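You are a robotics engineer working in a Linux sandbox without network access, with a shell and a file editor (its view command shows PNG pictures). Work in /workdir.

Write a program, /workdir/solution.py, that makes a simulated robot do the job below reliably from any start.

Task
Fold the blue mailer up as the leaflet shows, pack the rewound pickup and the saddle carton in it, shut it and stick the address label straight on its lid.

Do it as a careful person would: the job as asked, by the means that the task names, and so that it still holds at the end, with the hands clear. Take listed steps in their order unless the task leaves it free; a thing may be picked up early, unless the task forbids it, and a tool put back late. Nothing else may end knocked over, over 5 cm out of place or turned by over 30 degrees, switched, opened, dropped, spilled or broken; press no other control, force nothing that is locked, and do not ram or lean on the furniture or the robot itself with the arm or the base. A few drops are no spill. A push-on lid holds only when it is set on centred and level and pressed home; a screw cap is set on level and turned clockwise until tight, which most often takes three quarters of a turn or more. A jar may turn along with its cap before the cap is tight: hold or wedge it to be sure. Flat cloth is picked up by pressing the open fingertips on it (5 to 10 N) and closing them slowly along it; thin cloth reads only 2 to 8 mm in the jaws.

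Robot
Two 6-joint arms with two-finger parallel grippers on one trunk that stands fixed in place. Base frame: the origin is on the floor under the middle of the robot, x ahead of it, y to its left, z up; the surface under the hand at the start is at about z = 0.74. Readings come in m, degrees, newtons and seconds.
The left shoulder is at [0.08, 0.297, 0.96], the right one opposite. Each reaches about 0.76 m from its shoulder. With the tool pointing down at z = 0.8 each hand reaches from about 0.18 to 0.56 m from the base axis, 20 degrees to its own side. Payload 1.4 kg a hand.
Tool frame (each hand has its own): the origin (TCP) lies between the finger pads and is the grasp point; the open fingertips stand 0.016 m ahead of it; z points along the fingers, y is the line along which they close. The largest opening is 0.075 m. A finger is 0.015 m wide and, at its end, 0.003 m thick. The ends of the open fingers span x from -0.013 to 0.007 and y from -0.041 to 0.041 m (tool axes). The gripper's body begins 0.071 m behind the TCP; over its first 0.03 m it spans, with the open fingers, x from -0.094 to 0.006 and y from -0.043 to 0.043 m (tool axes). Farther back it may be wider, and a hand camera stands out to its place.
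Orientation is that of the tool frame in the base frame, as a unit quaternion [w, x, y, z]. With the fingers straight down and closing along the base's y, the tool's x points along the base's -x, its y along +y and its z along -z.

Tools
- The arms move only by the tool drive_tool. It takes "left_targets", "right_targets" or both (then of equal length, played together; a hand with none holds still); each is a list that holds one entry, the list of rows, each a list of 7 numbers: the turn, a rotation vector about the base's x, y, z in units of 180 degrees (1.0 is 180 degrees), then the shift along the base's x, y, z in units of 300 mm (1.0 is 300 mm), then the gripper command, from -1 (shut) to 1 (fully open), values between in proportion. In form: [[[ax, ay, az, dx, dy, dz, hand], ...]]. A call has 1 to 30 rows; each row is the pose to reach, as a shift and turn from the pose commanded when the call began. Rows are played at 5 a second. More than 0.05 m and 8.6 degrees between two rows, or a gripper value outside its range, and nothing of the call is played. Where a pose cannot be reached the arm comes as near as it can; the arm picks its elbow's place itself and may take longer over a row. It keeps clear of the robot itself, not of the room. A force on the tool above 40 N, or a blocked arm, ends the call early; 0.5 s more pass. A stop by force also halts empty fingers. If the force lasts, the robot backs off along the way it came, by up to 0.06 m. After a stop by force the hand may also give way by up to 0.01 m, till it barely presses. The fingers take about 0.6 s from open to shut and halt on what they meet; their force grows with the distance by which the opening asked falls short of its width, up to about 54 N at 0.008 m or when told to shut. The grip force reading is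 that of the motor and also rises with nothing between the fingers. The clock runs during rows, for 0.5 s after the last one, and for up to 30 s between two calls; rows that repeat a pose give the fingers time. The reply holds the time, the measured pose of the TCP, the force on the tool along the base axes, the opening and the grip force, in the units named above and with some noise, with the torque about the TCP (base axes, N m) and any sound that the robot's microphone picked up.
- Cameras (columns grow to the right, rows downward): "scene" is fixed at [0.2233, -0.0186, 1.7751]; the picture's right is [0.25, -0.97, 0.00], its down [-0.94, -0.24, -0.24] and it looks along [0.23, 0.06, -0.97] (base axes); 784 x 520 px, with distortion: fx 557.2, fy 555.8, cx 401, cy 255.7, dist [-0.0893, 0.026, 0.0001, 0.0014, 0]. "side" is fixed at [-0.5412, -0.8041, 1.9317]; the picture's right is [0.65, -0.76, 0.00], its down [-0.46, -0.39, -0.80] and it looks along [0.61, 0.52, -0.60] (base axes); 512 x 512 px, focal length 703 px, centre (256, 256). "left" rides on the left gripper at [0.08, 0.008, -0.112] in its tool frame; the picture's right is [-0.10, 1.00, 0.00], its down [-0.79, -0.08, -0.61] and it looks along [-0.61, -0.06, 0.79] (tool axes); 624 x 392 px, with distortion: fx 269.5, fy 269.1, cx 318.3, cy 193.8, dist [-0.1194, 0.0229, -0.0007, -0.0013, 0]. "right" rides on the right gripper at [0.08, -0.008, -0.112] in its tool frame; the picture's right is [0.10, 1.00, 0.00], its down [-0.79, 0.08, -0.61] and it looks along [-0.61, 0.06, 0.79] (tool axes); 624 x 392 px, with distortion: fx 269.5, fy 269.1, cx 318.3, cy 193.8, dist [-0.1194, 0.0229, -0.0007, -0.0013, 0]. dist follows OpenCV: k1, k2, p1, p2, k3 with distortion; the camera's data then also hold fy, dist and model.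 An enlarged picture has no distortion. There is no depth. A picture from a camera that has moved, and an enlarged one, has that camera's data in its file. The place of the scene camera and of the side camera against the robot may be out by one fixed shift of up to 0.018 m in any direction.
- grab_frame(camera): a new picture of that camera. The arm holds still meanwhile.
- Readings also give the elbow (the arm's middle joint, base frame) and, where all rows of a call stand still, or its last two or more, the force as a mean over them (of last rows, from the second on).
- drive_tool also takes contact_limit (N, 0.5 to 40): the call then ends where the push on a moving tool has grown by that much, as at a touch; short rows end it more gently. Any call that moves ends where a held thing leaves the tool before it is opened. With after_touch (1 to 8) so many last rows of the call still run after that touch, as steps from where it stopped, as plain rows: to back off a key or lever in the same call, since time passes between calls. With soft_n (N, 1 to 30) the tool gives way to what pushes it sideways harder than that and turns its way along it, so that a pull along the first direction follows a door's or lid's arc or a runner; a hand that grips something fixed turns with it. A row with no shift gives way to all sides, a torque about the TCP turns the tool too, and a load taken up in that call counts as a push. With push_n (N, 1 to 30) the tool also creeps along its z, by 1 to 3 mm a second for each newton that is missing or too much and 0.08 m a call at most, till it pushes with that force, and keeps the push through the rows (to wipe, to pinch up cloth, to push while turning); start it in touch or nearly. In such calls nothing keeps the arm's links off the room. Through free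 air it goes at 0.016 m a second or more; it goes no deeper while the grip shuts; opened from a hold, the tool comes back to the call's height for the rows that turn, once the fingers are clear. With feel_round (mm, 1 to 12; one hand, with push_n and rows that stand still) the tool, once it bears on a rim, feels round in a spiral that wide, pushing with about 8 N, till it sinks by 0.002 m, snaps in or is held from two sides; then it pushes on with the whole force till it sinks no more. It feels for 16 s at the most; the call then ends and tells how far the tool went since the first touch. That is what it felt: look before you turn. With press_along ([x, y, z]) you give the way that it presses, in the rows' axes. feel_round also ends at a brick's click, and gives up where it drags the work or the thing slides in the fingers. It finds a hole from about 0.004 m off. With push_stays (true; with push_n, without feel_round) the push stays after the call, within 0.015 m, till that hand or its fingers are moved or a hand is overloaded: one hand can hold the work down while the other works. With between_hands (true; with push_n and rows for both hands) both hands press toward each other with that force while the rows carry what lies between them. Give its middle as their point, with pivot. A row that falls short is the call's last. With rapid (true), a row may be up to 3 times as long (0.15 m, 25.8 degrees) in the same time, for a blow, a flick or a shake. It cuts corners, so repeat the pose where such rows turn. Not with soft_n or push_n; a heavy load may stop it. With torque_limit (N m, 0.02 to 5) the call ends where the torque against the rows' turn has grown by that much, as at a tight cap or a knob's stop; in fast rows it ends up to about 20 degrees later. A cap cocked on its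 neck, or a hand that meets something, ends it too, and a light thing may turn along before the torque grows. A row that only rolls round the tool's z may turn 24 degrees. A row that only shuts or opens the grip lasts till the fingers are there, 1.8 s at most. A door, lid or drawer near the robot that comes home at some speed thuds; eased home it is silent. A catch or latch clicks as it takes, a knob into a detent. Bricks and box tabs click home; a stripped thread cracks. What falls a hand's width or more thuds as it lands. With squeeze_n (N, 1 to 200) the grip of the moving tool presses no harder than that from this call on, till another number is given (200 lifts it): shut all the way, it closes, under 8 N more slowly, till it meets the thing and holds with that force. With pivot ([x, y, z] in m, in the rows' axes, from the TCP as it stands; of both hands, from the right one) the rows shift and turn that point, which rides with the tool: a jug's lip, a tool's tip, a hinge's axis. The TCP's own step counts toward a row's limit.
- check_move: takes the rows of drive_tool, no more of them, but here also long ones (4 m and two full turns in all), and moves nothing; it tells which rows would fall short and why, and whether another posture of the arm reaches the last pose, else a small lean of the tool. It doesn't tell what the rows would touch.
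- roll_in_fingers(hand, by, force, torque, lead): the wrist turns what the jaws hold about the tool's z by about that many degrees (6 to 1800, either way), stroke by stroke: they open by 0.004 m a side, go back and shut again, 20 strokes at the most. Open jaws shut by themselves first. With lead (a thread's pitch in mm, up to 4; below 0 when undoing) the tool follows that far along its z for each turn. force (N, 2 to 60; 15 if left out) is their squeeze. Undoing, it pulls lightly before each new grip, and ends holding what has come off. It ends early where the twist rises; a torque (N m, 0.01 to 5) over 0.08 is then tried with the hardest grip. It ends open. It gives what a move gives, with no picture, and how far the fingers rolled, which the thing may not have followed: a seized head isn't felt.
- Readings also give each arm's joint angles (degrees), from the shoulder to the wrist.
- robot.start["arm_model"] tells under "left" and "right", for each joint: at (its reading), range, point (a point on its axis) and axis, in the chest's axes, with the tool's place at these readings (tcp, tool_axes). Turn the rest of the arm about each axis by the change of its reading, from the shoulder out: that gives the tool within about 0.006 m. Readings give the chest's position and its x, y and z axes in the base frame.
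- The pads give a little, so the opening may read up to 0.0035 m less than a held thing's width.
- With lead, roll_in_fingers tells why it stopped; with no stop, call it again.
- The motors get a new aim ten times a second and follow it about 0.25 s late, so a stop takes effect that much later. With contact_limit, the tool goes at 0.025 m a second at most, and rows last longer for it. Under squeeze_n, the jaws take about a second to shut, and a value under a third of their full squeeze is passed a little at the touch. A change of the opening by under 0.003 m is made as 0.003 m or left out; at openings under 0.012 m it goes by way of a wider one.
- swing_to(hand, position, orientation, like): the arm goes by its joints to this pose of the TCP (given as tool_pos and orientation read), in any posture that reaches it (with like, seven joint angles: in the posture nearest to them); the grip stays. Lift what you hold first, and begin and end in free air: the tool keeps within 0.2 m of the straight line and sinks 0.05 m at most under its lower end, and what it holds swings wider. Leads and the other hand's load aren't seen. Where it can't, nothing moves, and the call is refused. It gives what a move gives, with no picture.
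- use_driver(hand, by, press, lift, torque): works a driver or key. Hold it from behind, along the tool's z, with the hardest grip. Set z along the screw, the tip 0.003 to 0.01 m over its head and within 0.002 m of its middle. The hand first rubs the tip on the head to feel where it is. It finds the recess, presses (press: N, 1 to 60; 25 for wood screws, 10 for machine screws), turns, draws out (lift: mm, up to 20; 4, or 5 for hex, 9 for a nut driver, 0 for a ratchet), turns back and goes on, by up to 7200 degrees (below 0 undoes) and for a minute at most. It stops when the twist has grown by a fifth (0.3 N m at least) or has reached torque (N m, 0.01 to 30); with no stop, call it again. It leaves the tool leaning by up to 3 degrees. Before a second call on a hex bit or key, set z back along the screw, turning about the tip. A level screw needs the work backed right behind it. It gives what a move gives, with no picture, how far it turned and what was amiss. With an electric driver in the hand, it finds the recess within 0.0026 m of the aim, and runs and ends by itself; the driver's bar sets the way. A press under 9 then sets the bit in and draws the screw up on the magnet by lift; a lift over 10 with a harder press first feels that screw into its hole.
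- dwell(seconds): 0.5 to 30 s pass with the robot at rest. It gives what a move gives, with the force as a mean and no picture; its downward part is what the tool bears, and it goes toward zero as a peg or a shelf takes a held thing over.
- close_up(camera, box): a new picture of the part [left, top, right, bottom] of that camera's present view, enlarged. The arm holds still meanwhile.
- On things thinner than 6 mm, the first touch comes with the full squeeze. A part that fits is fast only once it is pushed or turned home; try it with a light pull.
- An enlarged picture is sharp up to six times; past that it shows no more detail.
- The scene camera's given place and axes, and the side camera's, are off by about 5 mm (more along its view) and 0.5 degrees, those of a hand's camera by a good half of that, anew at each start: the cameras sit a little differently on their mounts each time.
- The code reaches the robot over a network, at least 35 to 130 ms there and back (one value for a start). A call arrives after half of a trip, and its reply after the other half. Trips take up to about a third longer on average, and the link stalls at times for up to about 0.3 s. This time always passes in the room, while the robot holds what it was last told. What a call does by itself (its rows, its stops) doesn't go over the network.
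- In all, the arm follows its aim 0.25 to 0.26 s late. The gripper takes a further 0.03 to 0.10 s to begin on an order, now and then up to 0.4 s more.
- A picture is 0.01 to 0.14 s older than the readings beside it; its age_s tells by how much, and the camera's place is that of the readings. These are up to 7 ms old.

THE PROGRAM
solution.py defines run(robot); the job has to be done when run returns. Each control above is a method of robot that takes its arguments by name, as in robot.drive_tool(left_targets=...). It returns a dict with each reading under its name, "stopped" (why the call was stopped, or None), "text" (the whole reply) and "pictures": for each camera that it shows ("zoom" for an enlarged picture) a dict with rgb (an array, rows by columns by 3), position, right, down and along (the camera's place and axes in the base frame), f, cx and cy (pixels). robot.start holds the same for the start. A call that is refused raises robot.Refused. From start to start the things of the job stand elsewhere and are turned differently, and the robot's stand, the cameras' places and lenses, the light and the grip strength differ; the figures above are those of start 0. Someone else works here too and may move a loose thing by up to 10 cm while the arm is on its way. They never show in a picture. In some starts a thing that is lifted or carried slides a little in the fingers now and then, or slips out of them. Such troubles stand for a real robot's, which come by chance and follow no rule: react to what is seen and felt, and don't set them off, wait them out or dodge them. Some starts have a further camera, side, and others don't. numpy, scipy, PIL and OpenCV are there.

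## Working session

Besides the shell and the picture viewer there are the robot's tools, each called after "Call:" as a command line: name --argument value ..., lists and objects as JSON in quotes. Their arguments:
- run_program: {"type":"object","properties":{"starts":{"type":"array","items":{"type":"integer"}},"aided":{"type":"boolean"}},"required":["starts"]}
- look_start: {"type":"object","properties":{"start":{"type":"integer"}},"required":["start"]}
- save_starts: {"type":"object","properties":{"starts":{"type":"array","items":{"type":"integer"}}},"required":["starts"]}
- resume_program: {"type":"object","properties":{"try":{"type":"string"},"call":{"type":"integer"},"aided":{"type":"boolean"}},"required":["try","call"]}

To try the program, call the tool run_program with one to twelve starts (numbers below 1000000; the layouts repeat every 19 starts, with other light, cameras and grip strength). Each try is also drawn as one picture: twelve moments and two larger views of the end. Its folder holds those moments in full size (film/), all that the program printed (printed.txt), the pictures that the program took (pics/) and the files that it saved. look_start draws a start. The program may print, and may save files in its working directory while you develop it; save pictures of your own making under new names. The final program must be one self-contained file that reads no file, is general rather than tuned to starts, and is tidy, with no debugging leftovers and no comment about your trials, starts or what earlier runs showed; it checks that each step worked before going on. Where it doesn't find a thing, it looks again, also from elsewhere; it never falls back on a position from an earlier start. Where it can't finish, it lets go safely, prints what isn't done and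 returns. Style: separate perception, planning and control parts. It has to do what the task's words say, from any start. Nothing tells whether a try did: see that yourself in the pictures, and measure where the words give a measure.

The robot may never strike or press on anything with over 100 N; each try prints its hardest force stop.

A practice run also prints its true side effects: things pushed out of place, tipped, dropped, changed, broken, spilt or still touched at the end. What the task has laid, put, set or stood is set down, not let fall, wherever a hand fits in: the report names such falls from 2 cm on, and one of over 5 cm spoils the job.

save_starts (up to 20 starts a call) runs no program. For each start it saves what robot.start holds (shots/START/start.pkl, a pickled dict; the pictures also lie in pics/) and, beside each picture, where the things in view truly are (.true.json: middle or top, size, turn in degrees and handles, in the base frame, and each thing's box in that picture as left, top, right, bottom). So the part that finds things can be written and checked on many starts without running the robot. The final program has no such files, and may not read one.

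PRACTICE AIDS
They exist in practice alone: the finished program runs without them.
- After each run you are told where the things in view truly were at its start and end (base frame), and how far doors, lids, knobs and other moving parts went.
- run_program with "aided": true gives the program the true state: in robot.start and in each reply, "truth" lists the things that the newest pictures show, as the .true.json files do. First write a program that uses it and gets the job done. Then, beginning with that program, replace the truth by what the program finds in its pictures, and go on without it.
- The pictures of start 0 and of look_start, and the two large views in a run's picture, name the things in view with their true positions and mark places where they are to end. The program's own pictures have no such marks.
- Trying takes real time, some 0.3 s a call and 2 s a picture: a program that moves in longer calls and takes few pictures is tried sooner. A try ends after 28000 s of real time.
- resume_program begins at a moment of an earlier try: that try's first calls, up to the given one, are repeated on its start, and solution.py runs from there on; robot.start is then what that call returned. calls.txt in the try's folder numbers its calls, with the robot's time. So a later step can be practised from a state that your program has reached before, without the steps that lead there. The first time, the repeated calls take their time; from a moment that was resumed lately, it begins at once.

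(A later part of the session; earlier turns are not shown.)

```bash
cd /workdir; cat src/70_job.py; cat dev/job.py dev/harness.py dev/mk.sh dev/e37.py
```

```text
# ======================================================================================
# The job
# ======================================================================================

CALIBRATION_POSES = [(0, 0, 0, 0, 170), (25, 30, 80, -30, 110), (-20, -30, 70, 30, 120), (30, -25, -20, 0, 100),
                     (-15, 30, -70, 20, 120), (20, 0, -100, -20, 130), (-25, 0, 20, 40, 90), (35, 10, 110, 0, 90)]


class Worker:
    """What all steps share: the state of the things, moves through free air, holding and shifting the mailer."""

    def __init__(self, robot):
        self.rig = Rig(robot)
        self.room = Room()
        self.mailer = Mailer(pose(WORK_AREA))
        self.doubts = dict.fromkeys(PANELS, 1.0)
        self.things = {}
        self.pins = {}
        self.fast = {}
        self.packed = {}

    def note(self, name, frame):
        self.things[name], self.room.blocks[name] = frame, obstacle(name, frame)

    def observe(self, camera):
        """Look at the mailer and take it as this camera has it; gives whether it was made out."""
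        rig = self.rig
        view = rig.look(camera) if camera in HANDS else rig.look(camera, self.mailer.point(0, 20, 40), 230)
        solid = np.concatenate([view.arms] + [spheres_in(name, self.mailer.frame @ berth) for name, berth in self.packed.items()])
        doubts = {name: max(doubt, 2 + 3 * (self.mailer.angles[name] > 8)) for name, doubt in self.doubts.items()}
        fast = self.fast | ({} if self.mailer.angles["base"] else {"base": 0})
        sight = see_mailer(view, self.mailer.folded(fast), solid, doubts | dict.fromkeys(fast, 1e-6))
        if sight.good:
            self.mailer = sight.levelled(rig.tip(camera)[:3, 3] if camera in HANDS else self.mailer.point(0, 0))
            self.mailer = self.mailer.folded(fast)
            self.doubts = sight.doubts
        return sight.good

    def go(self, hand, goal, opening):
        rig = self.rig
        for _ in range(3):
            self.come_free(hand)
            start = rig.tip(hand), rig.grip[hand]
            if rig.follow(hand, plan_route(rig.arms[hand], self.room, self.mailer, start, (goal, opening), rig.balls(OTHER[hand]))):
                return
        raise Trouble(f"the {hand} arm does not get through")

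    def come_free(self, hand):
        """Draw the fingers back if they may be touching the card."""
        rig, arm = self.rig, self.rig.arms[hand]
        tip = rig.tip(hand)
        if self.room.slack(rig.balls(hand), self.mailer)[0] < -1:
            poses = np.array([pose(away * unit(up * Z - tip[:3, 2])) @ tip for away in (20, 40, 60) for up in (0, 1)])
            q, reach = arm.solve(poses)
            slack = np.where(reach > 2, self.room.slack(arm.balls(q, rig.grip[hand]), self.mailer, others=rig.balls(OTHER[hand])), -99)
            if slack.max() > -1:
                rig.follow(hand, [Stop(poses[np.argmax(np.minimum(slack, 4))], self.mailer, rig.grip[hand])])

    def park(self, hand, opening=0.0):
        self.unpin(hand)
        goal = natural_pose(self.rig.arms[hand], (300, -SIDE[hand] * 430, 1000), 14)
        if np.linalg.norm((goal - self.rig.tip(hand))[:3, 3]) > 30:
            self.go(hand, goal, opening)

    def make_room(self, hand, stops):
        """Take the other hand away if it is near these stops."""
        if OTHER[hand] not in self.pins and gaps(swept(self.rig.arms[hand], stops[::2]), self.rig.balls(OTHER[hand])).min() < 35:
            self.park(OTHER[hand])

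    def pinning(self, hand):
        """The spheres of the other arm if it holds the card down."""
        return self.rig.balls(OTHER[hand]) if OTHER[hand] in self.pins else None

    def still_helps(self, way, stops):
        """Whether the other hand presses the card down well enough for a way's stops where it is."""
        rig, hand = self.rig, OTHER[way.hand]
        old, arm = self.pins.get(hand, [None])[0], rig.arms[way.hand]
        return (old and any(np.linalg.norm(old.mailer.point(x, y) - old.pose[:3, 3]) < 12 for x, y, _ in way.spots)
                and all(self.room.slack(rig.balls(hand), stop.mailer, old.touch)[0] > -3 for stop in stops[::2])
                and plan_stroke(arm, self.room, stops) + 1 > plan_stroke(arm, self.room, stops, rig.balls(hand)))

    def help_with(self, way):
        """Have the other hand hold the mailer as a way needs it, or go out of the way."""
        hand, stops = OTHER[way.hand], sum(way.strokes(self.mailer), [])
        if not way.spots and not way.holds:
            self.park(hand)
        elif not self.still_helps(way, in_place(stops)):
            help_ = best_help(self.rig.arms, self.room, way, stops)[1]
            if help_ is None:
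                raise Trouble("no way to hold the mailer")
            for either in HANDS:
                self.unpin(either)
            self.pin(hand, help_) if way.spots else self.hold(help_)

    def pin(self, hand, pin):
        self.make_room(hand, [pin])
        self.go(hand, pose(15 * Z) @ pin.pose, 0)
        self.rig.follow(hand, [Stop(pin.pose, self.mailer, 0, -Z, speed=30), pin])
        self.pins[hand] = [pin, Stop(pin.pose, self.mailer, speed=40), Stop(pose(15 * Z) @ pin.pose, self.mailer)]

    def hold(self, way):
        """Have a hand do a way's strokes but for leaving the card."""
        self.approach(way.hand, sum(self.choose([way])[1], []))
        take, there, back = self.choose([way])[1]
        self.play(way.hand, take, hold=3)
        self.play(way.hand, there, hold=3)
        self.pins[way.hand] = (take + there)[-1:] + back

    def unpin(self, hand):
        if hand in self.pins:
            self.rig.follow(hand, self.pins.pop(hand)[1:])

    def choose(self, ways, others=None):
        """The best of some ways and its strokes."""
        cost, way, strokes = best_way(self.rig.arms, self.room, self.mailer, ways, others)
        if way is None:
            raise Trouble("no way to reach the card")
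        return way, strokes

    def way_for(self, *steps):
        """The way to do the first of some steps, after sliding the mailer to a better place if need be."""
        for attempt in range(4):
            cost, way, _ = best_way(self.rig.arms, self.room, self.mailer, steps[0](self.mailer), helped=True)
            if cost < 6 + 2 * attempt:
                break
            goal = place_for(self.rig.arms, self.room, self.mailer, steps)
            if goal is None or np.allclose(goal, self.mailer.frame):
                break
            self.slide(goal)
        if way is None:
            raise Trouble("no place for the mailer where the card can be reached")
        return way

    def carrying(self, ways, goal):
        """The best of some grips, with the mailer slid to a place or as near to it as one grip allows."""
        for share in (1, 0.75, 0.5, 0.3) if goal is not None else ():
            part_way = blend(self.mailer.frame, goal, share)
            way = best_way(self.rig.arms, self.room, self.mailer, [carried(way, part_way) for way in ways])[1]
            if way:
                return way
        return None

    def slide(self, goal):
        way = self.carrying(holding_ways(self.mailer), goal)
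        if way is None:
            raise Trouble("no way to slide the mailer")
        self.perform(way)

    def approach(self, hand, stops):
        """Bring a hand to the first of some stops and look at the mailer from there."""
        self.unpin(hand)
        self.make_room(hand, stops)
        self.go(hand, stops[0].pose, stops[0].opening)
        self.observe(hand)

    def play(self, hand, stops, hold=1):
        if stops:
            self.rig.follow(hand, stops, hold)
            self.expect(stops[-1].mailer)

    def push(self, hand, stops):
        self.rig.push(hand, stops)
        self.expect(stops[-1].mailer)

    def expect(self, mailer):
        self.doubts |= {name: 12.0 for name in PANELS if abs(mailer.angles[name] - self.mailer.angles[name]) > 4}
        self.mailer = mailer

    def perform(self, way, seconds=0, finish=None):
        """Take up the card, bend it, hold it so for a while or finish it off, and leave it."""
        hand, other = way.hand, OTHER[way.hand]
        if way.lifts and self.mailer.rise(way.lifts) < 6:
            self.perform(self.choose(pry_ways(self.mailer, way.lifts))[0])
        slides = not np.allclose(way.strokes(self.mailer)[-1][-1].mailer.frame, self.mailer.frame)
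        self.unpin(hand)
        self.help_with(way)
        self.approach(hand, sum(self.choose([way], None if slides else self.pinning(hand))[1], []))
        take, there, back = self.choose([way], None if slides else self.pinning(hand))[1]
        self.play(hand, take, hold=2)
        if slides:
            self.park(other)
        self.push(hand, there) if way.pushes else self.play(hand, there)
        if seconds:
            self.rig.wait(seconds)
        if finish:
            finish(hand, there[-1])
        self.play(hand, back)
        self.observe(hand)

    def spot(self, name, camera, reach=30, yaws=np.arange(-24, 25, 8)):
        """Look for a thing round where it was, and take it as this camera has it; gives whether it was seen."""
        was = self.things[name]
        view = self.rig.look(camera) if camera in HANDS or reach > 150 else self.rig.look(camera, was[:3, 3], reach + 70)
        frame = find_figure(view, name, was[:3, 3], reach, yaw_of(was) + yaws)
        if frame is not None:
            self.note(name, frame)
        return frame is not None

    def search(self, name):
        """Find a thing that is not where it was, with the arms out of the way."""
        for hand in HANDS:
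            self.park(hand)
        if not any(self.spot(name, "scene", reach, np.arange(-88, 89, 8)) for reach in (130, 400)):
            raise Trouble(f"the {name} is not to be seen")

    def picks(self, name):
        """The ways in which a thing can be picked up where it lies, once the mailer is out of the way."""
        elsewhere = self.mailer.moved(pose((2000, 0, TABLE)))
        return [way for way in pick_ways(name, self.things[name]) if best_way(self.rig.arms, self.room, elsewhere, [way])[1]]

    def holds(self, hand, name):
        return abs(self.rig.opening(hand) + 1 - SIZES[name][1]) < 3.5

    def fetch(self, way):
        """Grip a thing where the hand's camera sees it and lift it; gives its pose in the hand."""
        hand, (name, was, pitch, roll, _) = way.hand, way.details
        above = way.strokes(self.mailer)[0][0]
        self.park(OTHER[hand])
        self.unpin(hand)
        self.go(hand, above.pose, above.opening)
        if self.spot(name, hand) and np.linalg.norm((self.things[name] - was)[:3, 3]) < 15:
            take, lift, _ = pick_stroke(self.mailer, name, self.things[name], pitch, roll)
            self.play(hand, take, hold=4)
            self.play(hand, lift)
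            if self.holds(hand, name):
                return inverse(take[-1].pose) @ self.things[name]
            self.play(hand, take[::-1])
        self.search(name)
        raise Setback(f"the {name} was not gripped")

    def transfer(self, way):
        """Take a thing to its place."""
        hand, arm, name = way.hand, self.rig.arms[way.hand], way.details[0]
        in_hand, (_, (_, *there), back) = self.fetch(way), way.strokes(self.mailer)
        del self.room.blocks[name]
        arm.load = apply(in_hand, box_corners(np.maximum(np.subtract(SIZES[name], 18), 0), (0, 0, 12))[::2])
        self.go(hand, there[0].pose, there[0].opening)
        arm.load = NO_LOAD
        if not back[0].apart and self.observe(hand):
            there, back = ([stop.at(self.mailer.frame) for stop in stops] for stops in (there, back))
        self.play(hand, there)
        arrived = self.holds(hand, name)
        self.play(hand, back[:1], hold=3)
        self.play(hand, back[1:])
        placed = back[0].pose @ in_hand
        self.note(name, flat_pose(*placed[:2, 3], yaw_of(placed), TABLE))
        if not arrived:
            self.search(name)
            raise Setback(f"the {name} slipped out of the fingers")
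        if not back[0].apart:
            self.packed[name] = inverse(self.mailer.frame) @ self.things[name]
            del self.room.blocks[name]

    def clear_table(self):
        """Set the things that are to be packed aside, if they lie where the work will be."""
        for name in sorted(ITEMS, key=lambda name: distance_from_work(self.mailer, self.things[name])):
            now = max(FAR_ENOUGH - distance_from_work(self.mailer, self.things[name]), 0) / 12
            places = [place for place in parking_places(self.rig.arms["left"], self.room, self.mailer, name) if place[1] < now - 2.5]
            if places:
                self.transfer(self.choose(transfer_ways(self.picks(name), places[:40:2]))[0])


class Folder(Worker):
    """The steps of the leaflet."""

    def raise_walls(self):
        self.perform(self.way_for(raise_ways, lay_ways), 8)
        self.lay_down()
        self.perform(self.way_for(front_ways, overfold_ways), 15)
        self.perform(self.way_for(overfold_ways), 15)

    def lay_down(self):
        self.perform(self.choose(tip_ways(self.mailer))[0])
        ways = lay_ways(self.mailer)
        goal = place_for(self.rig.arms, self.room, ways[0].strokes(self.mailer)[-1][-1].mailer, [front_ways, overfold_ways])
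        self.perform(self.carrying(ways, goal) or self.choose(ways)[0])

    def fold_ears(self):
        for side, wall in itertools.product(HANDS, ("back", "front")):
            self.perform(self.way_for(functools.partial(ear_ways, wall=wall, side=side)), 4)

    def roll_side(self, side):
        steps = [functools.partial(ways, side=side) for ways in (stand_ways, roll_ways)]
        self.perform(self.way_for(*steps), 4)
        self.perform(self.way_for(steps[1]), finish=functools.partial(self.latch, side))

    def pack(self):
        def step(name):
            picks = self.picks(name)
            return lambda mailer: transfer_ways(picks, berths(mailer, name))

        self.transfer(self.way_for(*(step(name) for name in ITEMS if name not in self.packed)))

    def fold_tuck(self):
        self.perform(self.way_for(tuck_ways), 4)

    def fold_wing(self, side):
        self.perform(self.way_for(functools.partial(wing_ways, side=side)), 4)

    def shut_lid(self):
        self.perform(self.way_for(shut_ways), 10)

    def latch(self, side, hand, pinch):
        """Pinch a rolled wall so that its tab lies over the slot; then lightly, and slide down it to drag the tab in."""
        def at(down, opening, force=0.0):
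            return Stop(pose(-down * Z) @ pinch.pose, self.mailer, opening, -force * Z, speed=30)

        rig, clicks = self.rig, self.rig.clicks
        for squeeze in (11, 9, 14):
            rig.follow(hand, [at(0, 0)], 5)
            rig.follow(hand, [at(0, 15)], 3)
            rig.follow(hand, [at(0, 0)], 8, squeeze_n=squeeze)
            for force in (10, 15, 20, 25):
                rig.follow(hand, [at(force / 2.5, 0, force)], 2)
                if pinch.pose[2, 3] - rig.tip(hand)[2, 3] > 10:
                    break
            rig.follow(hand, [at(14, 0), at(14, 15), at(0, 15)], squeeze_n=200)
            if rig.clicks > clicks:
                self.fast |= dict.fromkeys(side_parts(side), 90)
                return
# ---------------- dev job
class Job(Folder):
    def __init__(s,robot): Worker.__init__(s,Spy(robot))
    def survey(s):
        v=s.rig.look('scene'); s.room=Room((),*table_edges(v)); ey=s.room.left_edge
        s.note('leaflet',find_figure(v,'leaflet',(660,0),220,np.arange(-110,-69,3))); s.note('feeder',find_figure(v,'feeder',(450,-330),220,np.arange(-150,-29,6)))
        for n in ITEMS: s.note(n,find_figure(v,n,(400,ey-230),240,np.arange(0,180,8)))
    def observe(s,cam='scene'):
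        old=s.mailer; dd=dict(s.doubts); look=s.rig.look; got=[]
        s.rig.look=lambda *a: got.append(look(*a)) or got[-1]
        t=time.time(); ok=Worker.observe(s,cam); del s.rig.look; spy=s.rig.robot; keep(s,got[0],old,dd); d=inverse(old.frame)@s.mailer.frame; A=s.mailer.angles
        if 'blue mailer' in spy.truth: s.fix=s.mailer.frame@inverse(spy.frame()) if ok and spy.truth['blue mailer']['tilt']<3 else s.fix
        T={k:a for k,a in spy.angles().items() if k in spy.fresh}
        print(f'[{spy.n}] {"seen" if ok else "UNSEEN"} {cam[0]} d{np.round(d[:3,3]).astype(int).tolist()}y{yaw_of(d):.0f}'.replace(', ',','),' '.join(f'{SHORT[k]}={a:.0f}'+(f'?{s.doubts[k]:.0f}' if s.doubts[k]>6 else '')+(f'!{T[k]:.0f}' if abs(T.get(k,a)-a)>4 else '') for k,a in A.items() if k not in s.fast and (abs(a)>3.5 or abs(T.get(k,a)-a)>4)))
        if getattr(s,'cheat',0): s.mailer=s.mailer.folded({k:a for k,a in T.items() if k not in s.fast})
        return ok
    def choose(s,ways,others=None):
        t=time.time()
        try: way,st=Worker.choose(s,ways,others)
        except Trouble: diagnose(s,ways,8,others); raise
        if way is getattr(s,'last',None): return way,st
        s.last=way; print(f'way {way.hand} {way.maker.__name__}{str([round(float(d)) if isinstance(d,float) else d for d in way.details if not isinstance(d,(dict,np.ndarray))]).replace(" ","")} {time.time()-t:.0f}s',s.attitude(sum(st,[]))); return way,st
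    def pin(s,hand,pin): Worker.pin(s,hand,pin); s.show('pin '+s.attitude([pin])+' ',hand,pin)
    def true_item(s,name):
        t=s.rig.robot.truth.get({'pickup':'rewound pickup','carton':'saddle carton','feeder':'label feeder'}[name]); return f"{np.round(np.array(t['centre'])*1000).astype(int).tolist()} {t['yaw']:.0f} t{t.get('tilt')}" if t else '-'
    def transfer(s,way):
        name=way.details[0]; print('transfer',way.hand,way.details[2:4]); Worker.transfer(s,way); b=s.things[name]; print('moved',name,'->',b[:2,3],round(yaw_of(b))); checkpoint(s,s.rig,str(s.rig.robot.n))
    def spot(s,name,cam,*a):
        was=s.things[name]; ok=Worker.spot(s,name,cam,*a); b=s.things[name]; print(f'[{s.rig.robot.n}] spot',name,cam,ok,b[:2,3],round(yaw_of(b)),'d',(b-was)[:2,3],'true',s.true_item(name)); return ok
    def show(s,tag,hand,stop=None):
        rig=s.rig; spy=rig.robot; I=inverse(s.mailer.frame); T=I@rig.tip(hand); m=I@s.fix@spy.frame(); want=(stop.mailer if stop else s.mailer).angles
        e=I[:3,:3]@(rig.tip(hand)-stop.pose)[:3,3] if stop else np.zeros(0); r=lambda v:str(np.round(v).astype(int).tolist()).replace(' ','')
        print(f'[{spy.n}] {tag} {hand[0]}{r(T[:3,3])} e{r(e)} F{r(I[:3,:3]@rig.force(hand))} o{rig.opening(hand):.1f} M{r(m[:2,3])}y{yaw_of(m):.0f}t{spy.truth["blue mailer"]["tilt"]}',
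              ' '.join(f'{SHORT[k]}={a:.0f}/{want[k]:.0f}' for k,a in spy.angles().items() if k in spy.fresh and k not in s.fast and max(abs(a-s.mailer.angles[k]),abs(a-want[k]))>4.5))
    def attitude(s,stops):
        I=inverse(s.mailer.frame); f=lambda v: f'{np.degrees(np.arctan2(v[1],v[0])):.0f}'
        o=[f'{np.degrees(np.arccos(-T[2,2])):.0f}@{f(-T[:3,2])}c{f(T[:3,0])}' for T in (I@x.pose for x in stops)]
        o=[x for i,x in enumerate(o) if i==0 or x!=o[i-1]]
        return ' '.join(o if len(o)<7 else [o[int(i)] for i in np.linspace(0,len(o)-1,6)])
    def zoom(s,h,name,r=35): save(s.rig.look(h,s.rig.tip(h)[:3,3],r),name)
    def play(s,hand,stops,hold=1):
        every=getattr(s,'every',99)
        for i in range(0,len(stops),every):
            part=stops[i:i+every]; s.rig.follow(hand,part,hold); s.show(f'{i+len(part)}/{len(stops)}',hand,part[-1])
        if stops: s.expect(stops[-1].mailer)
    def push(s,hand,stops):
        f=s.rig.follow; got=[]
        def follow(h,st,*a,**k):
            r=f(h,st,*a,**k)
            if s.every<9 or st[0].pose is stops[-1].pose: s.show(f'push {np.linalg.norm(st[0].force):.1f}N',h,st[0])
            return r
        s.rig.follow=follow
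        try: Worker.push(s,hand,stops)
        finally: del s.rig.follow
    def perform(s,way,*a,**k):
        Worker.perform(s,way,*a,**k); checkpoint(s,s.rig,str(s.rig.robot.n))
    def way_for(s,*steps):
        t=time.time(); c=best_way(s.rig.arms,s.room,s.mailer,steps[0](s.mailer),helped=True)[0]
        if c>6: print('cost',round(c,1)); diagnose(s,steps[0](s.mailer),2)
        w=Worker.way_for(s,*steps)
        if time.time()-t>8: print(f'way_for {c:.1f} {time.time()-t:.0f}s')
        return w
    def slide(s,goal):
        print('slide to',goal[:2,3],round(yaw_of(goal)),'from',s.mailer.frame[:2,3],round(yaw_of(s.mailer.frame))); Worker.slide(s,goal)
def keep(j,v,old,doubts):
    spy=j.rig.robot; os.makedirs('views',exist_ok=True)
    d={k:getattr(v,k) for k in ('frame','given','focal','centre','dist','hand')}; d['jpg']=cv2.imencode('.png',v.rgb)[1]
    d|=dict(truth=j.mailer.frame,angles=j.mailer.angles|{k:a for k,a in spy.angles().items() if k in spy.fresh},fresh=set(spy.fresh),guess=(old.frame,old.angles),doubts=doubts,balls=[j.rig.balls(h)[0] for h in HANDS],things=dict(j.things))
    pickle.dump(d,open(f'views/{spy.n:03d}.pkl','wb'))
def resume(robot,path):
    j,spy=restore(robot,'/workdir/runs/'+path); j.rig.robot=spy; j.rig.reply=robot.start; j.mailer=j.mailer.folded({})
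    for a in j.rig.arms.values(): a.load=NO_LOAD
    upgrade(j)
    if not hasattr(j,'things'): j.things={}; j.pins={}; j.scene0=None; j.survey()
    return j
def why(arm,room,stops,others=None):
    for i,st in enumerate(stops):
        ok=np.flatnonzero(np.isfinite(st.cost)); q,js=arm.solve(st.poses[ok]); g=js>4; o=f'stop {i}: n {len(ok)} joints ok {g.sum()} (best {js.max(initial=-99):.0f})'
        if g.any():
            b=arm.balls(q[g],st.opening); sl=room.slack(b,st.mailer,st.touch,st.ignore,others); k=sl.argmax(); o+=f' room ok {(sl>-3).sum()} (best {sl.max():.1f})'
            if sl.max()<0:
                c=b[k]; parts={n:st.mailer.distances(c,[n])-BALL_RADII-(CLEAR_IN_TOUCH if n in st.touch else CLEAR) for n in PANELS if n not in st.ignore}
                parts|={n:B.distances(c)-BALL_RADII-CLEAR for n,B in (room.blocks|{'platform':PLATFORM}).items() if n not in st.ignore}
                parts['table']=c[:,2]-BALL_RADII-TABLE-(CLEAR_IN_TOUCH if 'table' in st.touch else CLEAR)
                o+=' '+' '.join(f'{n}:{v.min():.0f}(back {BALL_BACK[v.argmin()]:.0f})' for n,v in parts.items() if v.min()<0)
            if (sl>-3).any(): continue
        print(o)
    for n in range(1,len(stops)+1):
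        if not np.isfinite(plan_stroke(arm,room,stops[:n],others)): print('dies at',n-1); break
    I=inverse(stops[0].mailer.frame); f=lambda v: f'{np.degrees(np.arctan2(v[1],v[0])):.0f}'
    for k in (max(n-2,0),n-1):
        st=stops[k]; c=rate(arm,room,st,np.arange(len(st.cost)),others); o=np.argsort(c)[:8]
        print(k,np.isfinite(c).sum(),[f'{np.degrees(np.arccos(-T[2,2])):.0f}@{f(-T[:3,2])}c{f(T[:3,0])}:{x:.1f}' for T,x in zip(I@st.poses[o],c[o])])
def reason(arm,room,st,others=None):
    ok=np.flatnonzero(np.isfinite(st.cost)); q,js=arm.solve(st.poses[ok]); g=js>4
    if not g.any():
        k=js.argmax(); d=np.degrees(np.minimum(q[k]-arm.limits[:,0],arm.limits[:,1]-q[k])); return f'j{d.argmin()}:{js[k]:.0f}'
    b=arm.balls(q[g],st.opening); sl=room.slack(b,st.mailer,st.touch,st.ignore,others); c=b[sl.argmax()]
    if sl.max()>-3: return 'turn'
    parts={SHORT.get(n,n):st.mailer.distances(c,[n])-BALL_RADII-(CLEAR_IN_TOUCH if n in st.touch else CLEAR) for n in PANELS if n not in st.ignore}
    parts|={n:B.distances(c)-BALL_RADII-(14 if n=='platform' else CLEAR) for n,B in (room.blocks|{'platform':PLATFORM}).items() if n not in st.ignore}
    parts['table']=c[:,2]-BALL_RADII-TABLE-(CLEAR_IN_TOUCH if 'table' in st.touch else CLEAR)
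    n=min(parts,key=lambda n:parts[n].min()); return f'{n}:{parts[n].min():.0f}b{BALL_BACK[parts[n].argmin()]:.0f}'
def diagnose(j,ways,n=8,others=None):
    got=[]
    for w in ways:
        k,h,c=[d for d in w.details if not isinstance(d,(dict,np.ndarray))],w.hand,w.cost
        stops=sum(w.strokes(j.mailer),[]); arm=j.rig.arms[h]
        bad=[i for i,st in enumerate(stops) if not np.isfinite(rate(arm,j.room,st,np.flatnonzero(np.isfinite(st.cost)),others)).any()]
        got.append((len(bad)+c/10,h,k,bad,stops))
    for _,h,k,bad,stops in sorted(got,key=lambda g:g[0])[:n]:
        print(h[0],k,len(stops),' '.join(f'{i}={reason(j.rig.arms[h],j.room,stops[i],others)}' for i in bad[:7]) or f'{plan_stroke(j.rig.arms[h],j.room,stops,others):.1f}')
def upgrade(j):
    if not hasattr(j,'doubts'): j.doubts=dict.fromkeys(PANELS,2.)
    j.rig.__dict__.setdefault('clicks',0); j.__dict__.setdefault('fast',{}); j.__dict__.setdefault('packed',{}); j.every=99
    for h,p in getattr(j,'pins',{}).items():
        if not isinstance(p,list): j.pins[h]=[p,Stop(p.pose,j.mailer,p.opening,speed=40),Stop(pose(15*Z)@p.pose,j.mailer,p.opening)]
# ---------------- dev harness
import signal, pickle, os, time, json
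np.set_printoptions(precision=1, suppress=True, linewidth=200)
def watchdog(sec):
    def boom(*a): raise RuntimeError('watchdog')
    signal.signal(signal.SIGALRM,boom); signal.alarm(sec)
SHORT={n:''.join(w[0] for w in n.split()) if ' ' in n else n for n in PANELS}
def truth_name(n):
    return n.replace('blue mailer ','').replace('wall top','top').replace(' wall','').replace('lid wing','wing').replace(' flap','')
class Spy:
    def __init__(s,robot):
        s.robot=robot; s.start=robot.start; s.n=0; s.truth={}; s.fresh=set(); s.take(robot.start); s.Refused=getattr(robot,'Refused',Exception); s.hist=[]
    def take(s,r):
        if 'truth' in r:
            s.fresh=set()
            for t in r['truth']: s.truth[truth_name(t['name'])]=t; s.fresh.add(truth_name(t['name']))
    def __getattr__(s,k):
        f=getattr(s.robot,k)
        def call(**kw):
            r=f(**kw); s.n+=1; s.take(r)
            if k!='check_move':
                extra=[l for l in r['text'].split('\n') if not l.startswith(('time','left_','right_','chest','left joints','right joints','taken','stops so far')) and 'f, cx' not in l]
                if r['stopped'] or extra: print(f'  !![{s.n}]',r['stopped'],[e[:170] for e in extra])
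            return r
        return call
    def frame(s):
        t=s.truth['blue mailer']; return flat_pose(t['centre'][0]*1000,t['centre'][1]*1000,t['yaw'],TABLE)@pose((0,-51.5*(1-cos(t.get('tilt',0))),0))
    def angles(s): return {k:t['now'] for k,t in s.truth.items() if 'now' in t and k in CREASES}
def rep(rig,M,tag=''):
    s=rig.robot; I=inverse(M); o=f'[{s.n}] {tag:9s}'
    for h in HANDS:
        t=rig.tip(h)
        if t[2,3]<880: o+=f' {h[0]}{np.round((I@t)[:3,3]).astype(int)}e{I[:3,:3]@(t-rig.aim(h))[:3,3]}F{I[:3,:3]@rig.force(h)}'.replace('  ',' ')
    if 'blue mailer' in s.truth:
        m=s.truth['blue mailer']; o+=f' M{np.round(apply(I,np.array(m["centre"])*1000)).astype(int)}y{wrap(m["yaw"]-yaw_of(M)):.0f}t{m["tilt"]}'
    print(o,' '.join(f'{SHORT[k]}{"=" if k in s.fresh else "~"}{a:.0f}' for k,a in s.angles().items() if abs(a)>0.9))
def save(view,name): cv2.imwrite(name+'.jpg',view.rgb[:,:,::-1])
def checkpoint(obj,rig,name):
    obj.last=None; spy=rig.robot; rig.robot=None; rig.reply={k:v for k,v in rig.reply.items() if k!='pictures'}
    sg=rig.calibration.sightings; rig.calibration.sightings=[]
    with open(f'ck_{name}.pkl','wb') as f: Pk(f).dump((obj,spy.n,spy.truth))
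    rig.robot=spy; rig.calibration.sightings=sg; print(f'CK {name} {spy.n}')
class Pk(pickle.Pickler):
    def persistent_id(s,o):
        if isinstance(o,type) and globals().get(o.__name__) is o and o.__module__ not in ('builtins',) and not o.__module__.startswith(('scipy','numpy')): return o.__name__
    def reducer_override(s,o):
        c=type(o)
        if globals().get(c.__name__) is c and not c.__module__.startswith(('scipy','numpy','builtins')):
            import copyreg; return copyreg._reconstructor,(c,object,None),o.__dict__
        return NotImplemented
class Un(pickle.Unpickler):
    def persistent_load(s,n): return globals()[n]
def restore(robot,path):
    obj,n,truth=Un(open(path,'rb')).load(); spy=Spy(robot); spy.n=n; spy.truth=truth|spy.truth; return obj,spy
def tool(M,p,lean,cam):
    z=-unit(lean); x=np.asarray(cam,float); x=unit(x-z*(x@z))
    return M@pose(p,np.c_[x,np.cross(z,x),z])
#!/bin/bash
cd /workdir; cat src/*.py dev/harness.py dev/job.py "$@" > solution.py; python3 -m py_compile solution.py; date +%T
def run(robot):
    watchdog(900)
    j=resume(robot,'071_start3/ck_wings.pkl'); rig=j.rig; spy=rig.robot; j.every=1; j.cheat=1
    j.shut_lid()
    rig.wait(5); h=min(HANDS,key=lambda h:rig.tip(h)[2,3]); rig.follow(h,[Stop(pose(90*Z)@rig.tip(h),j.mailer,60)]); j.show('up',h); j.observe('scene')
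```

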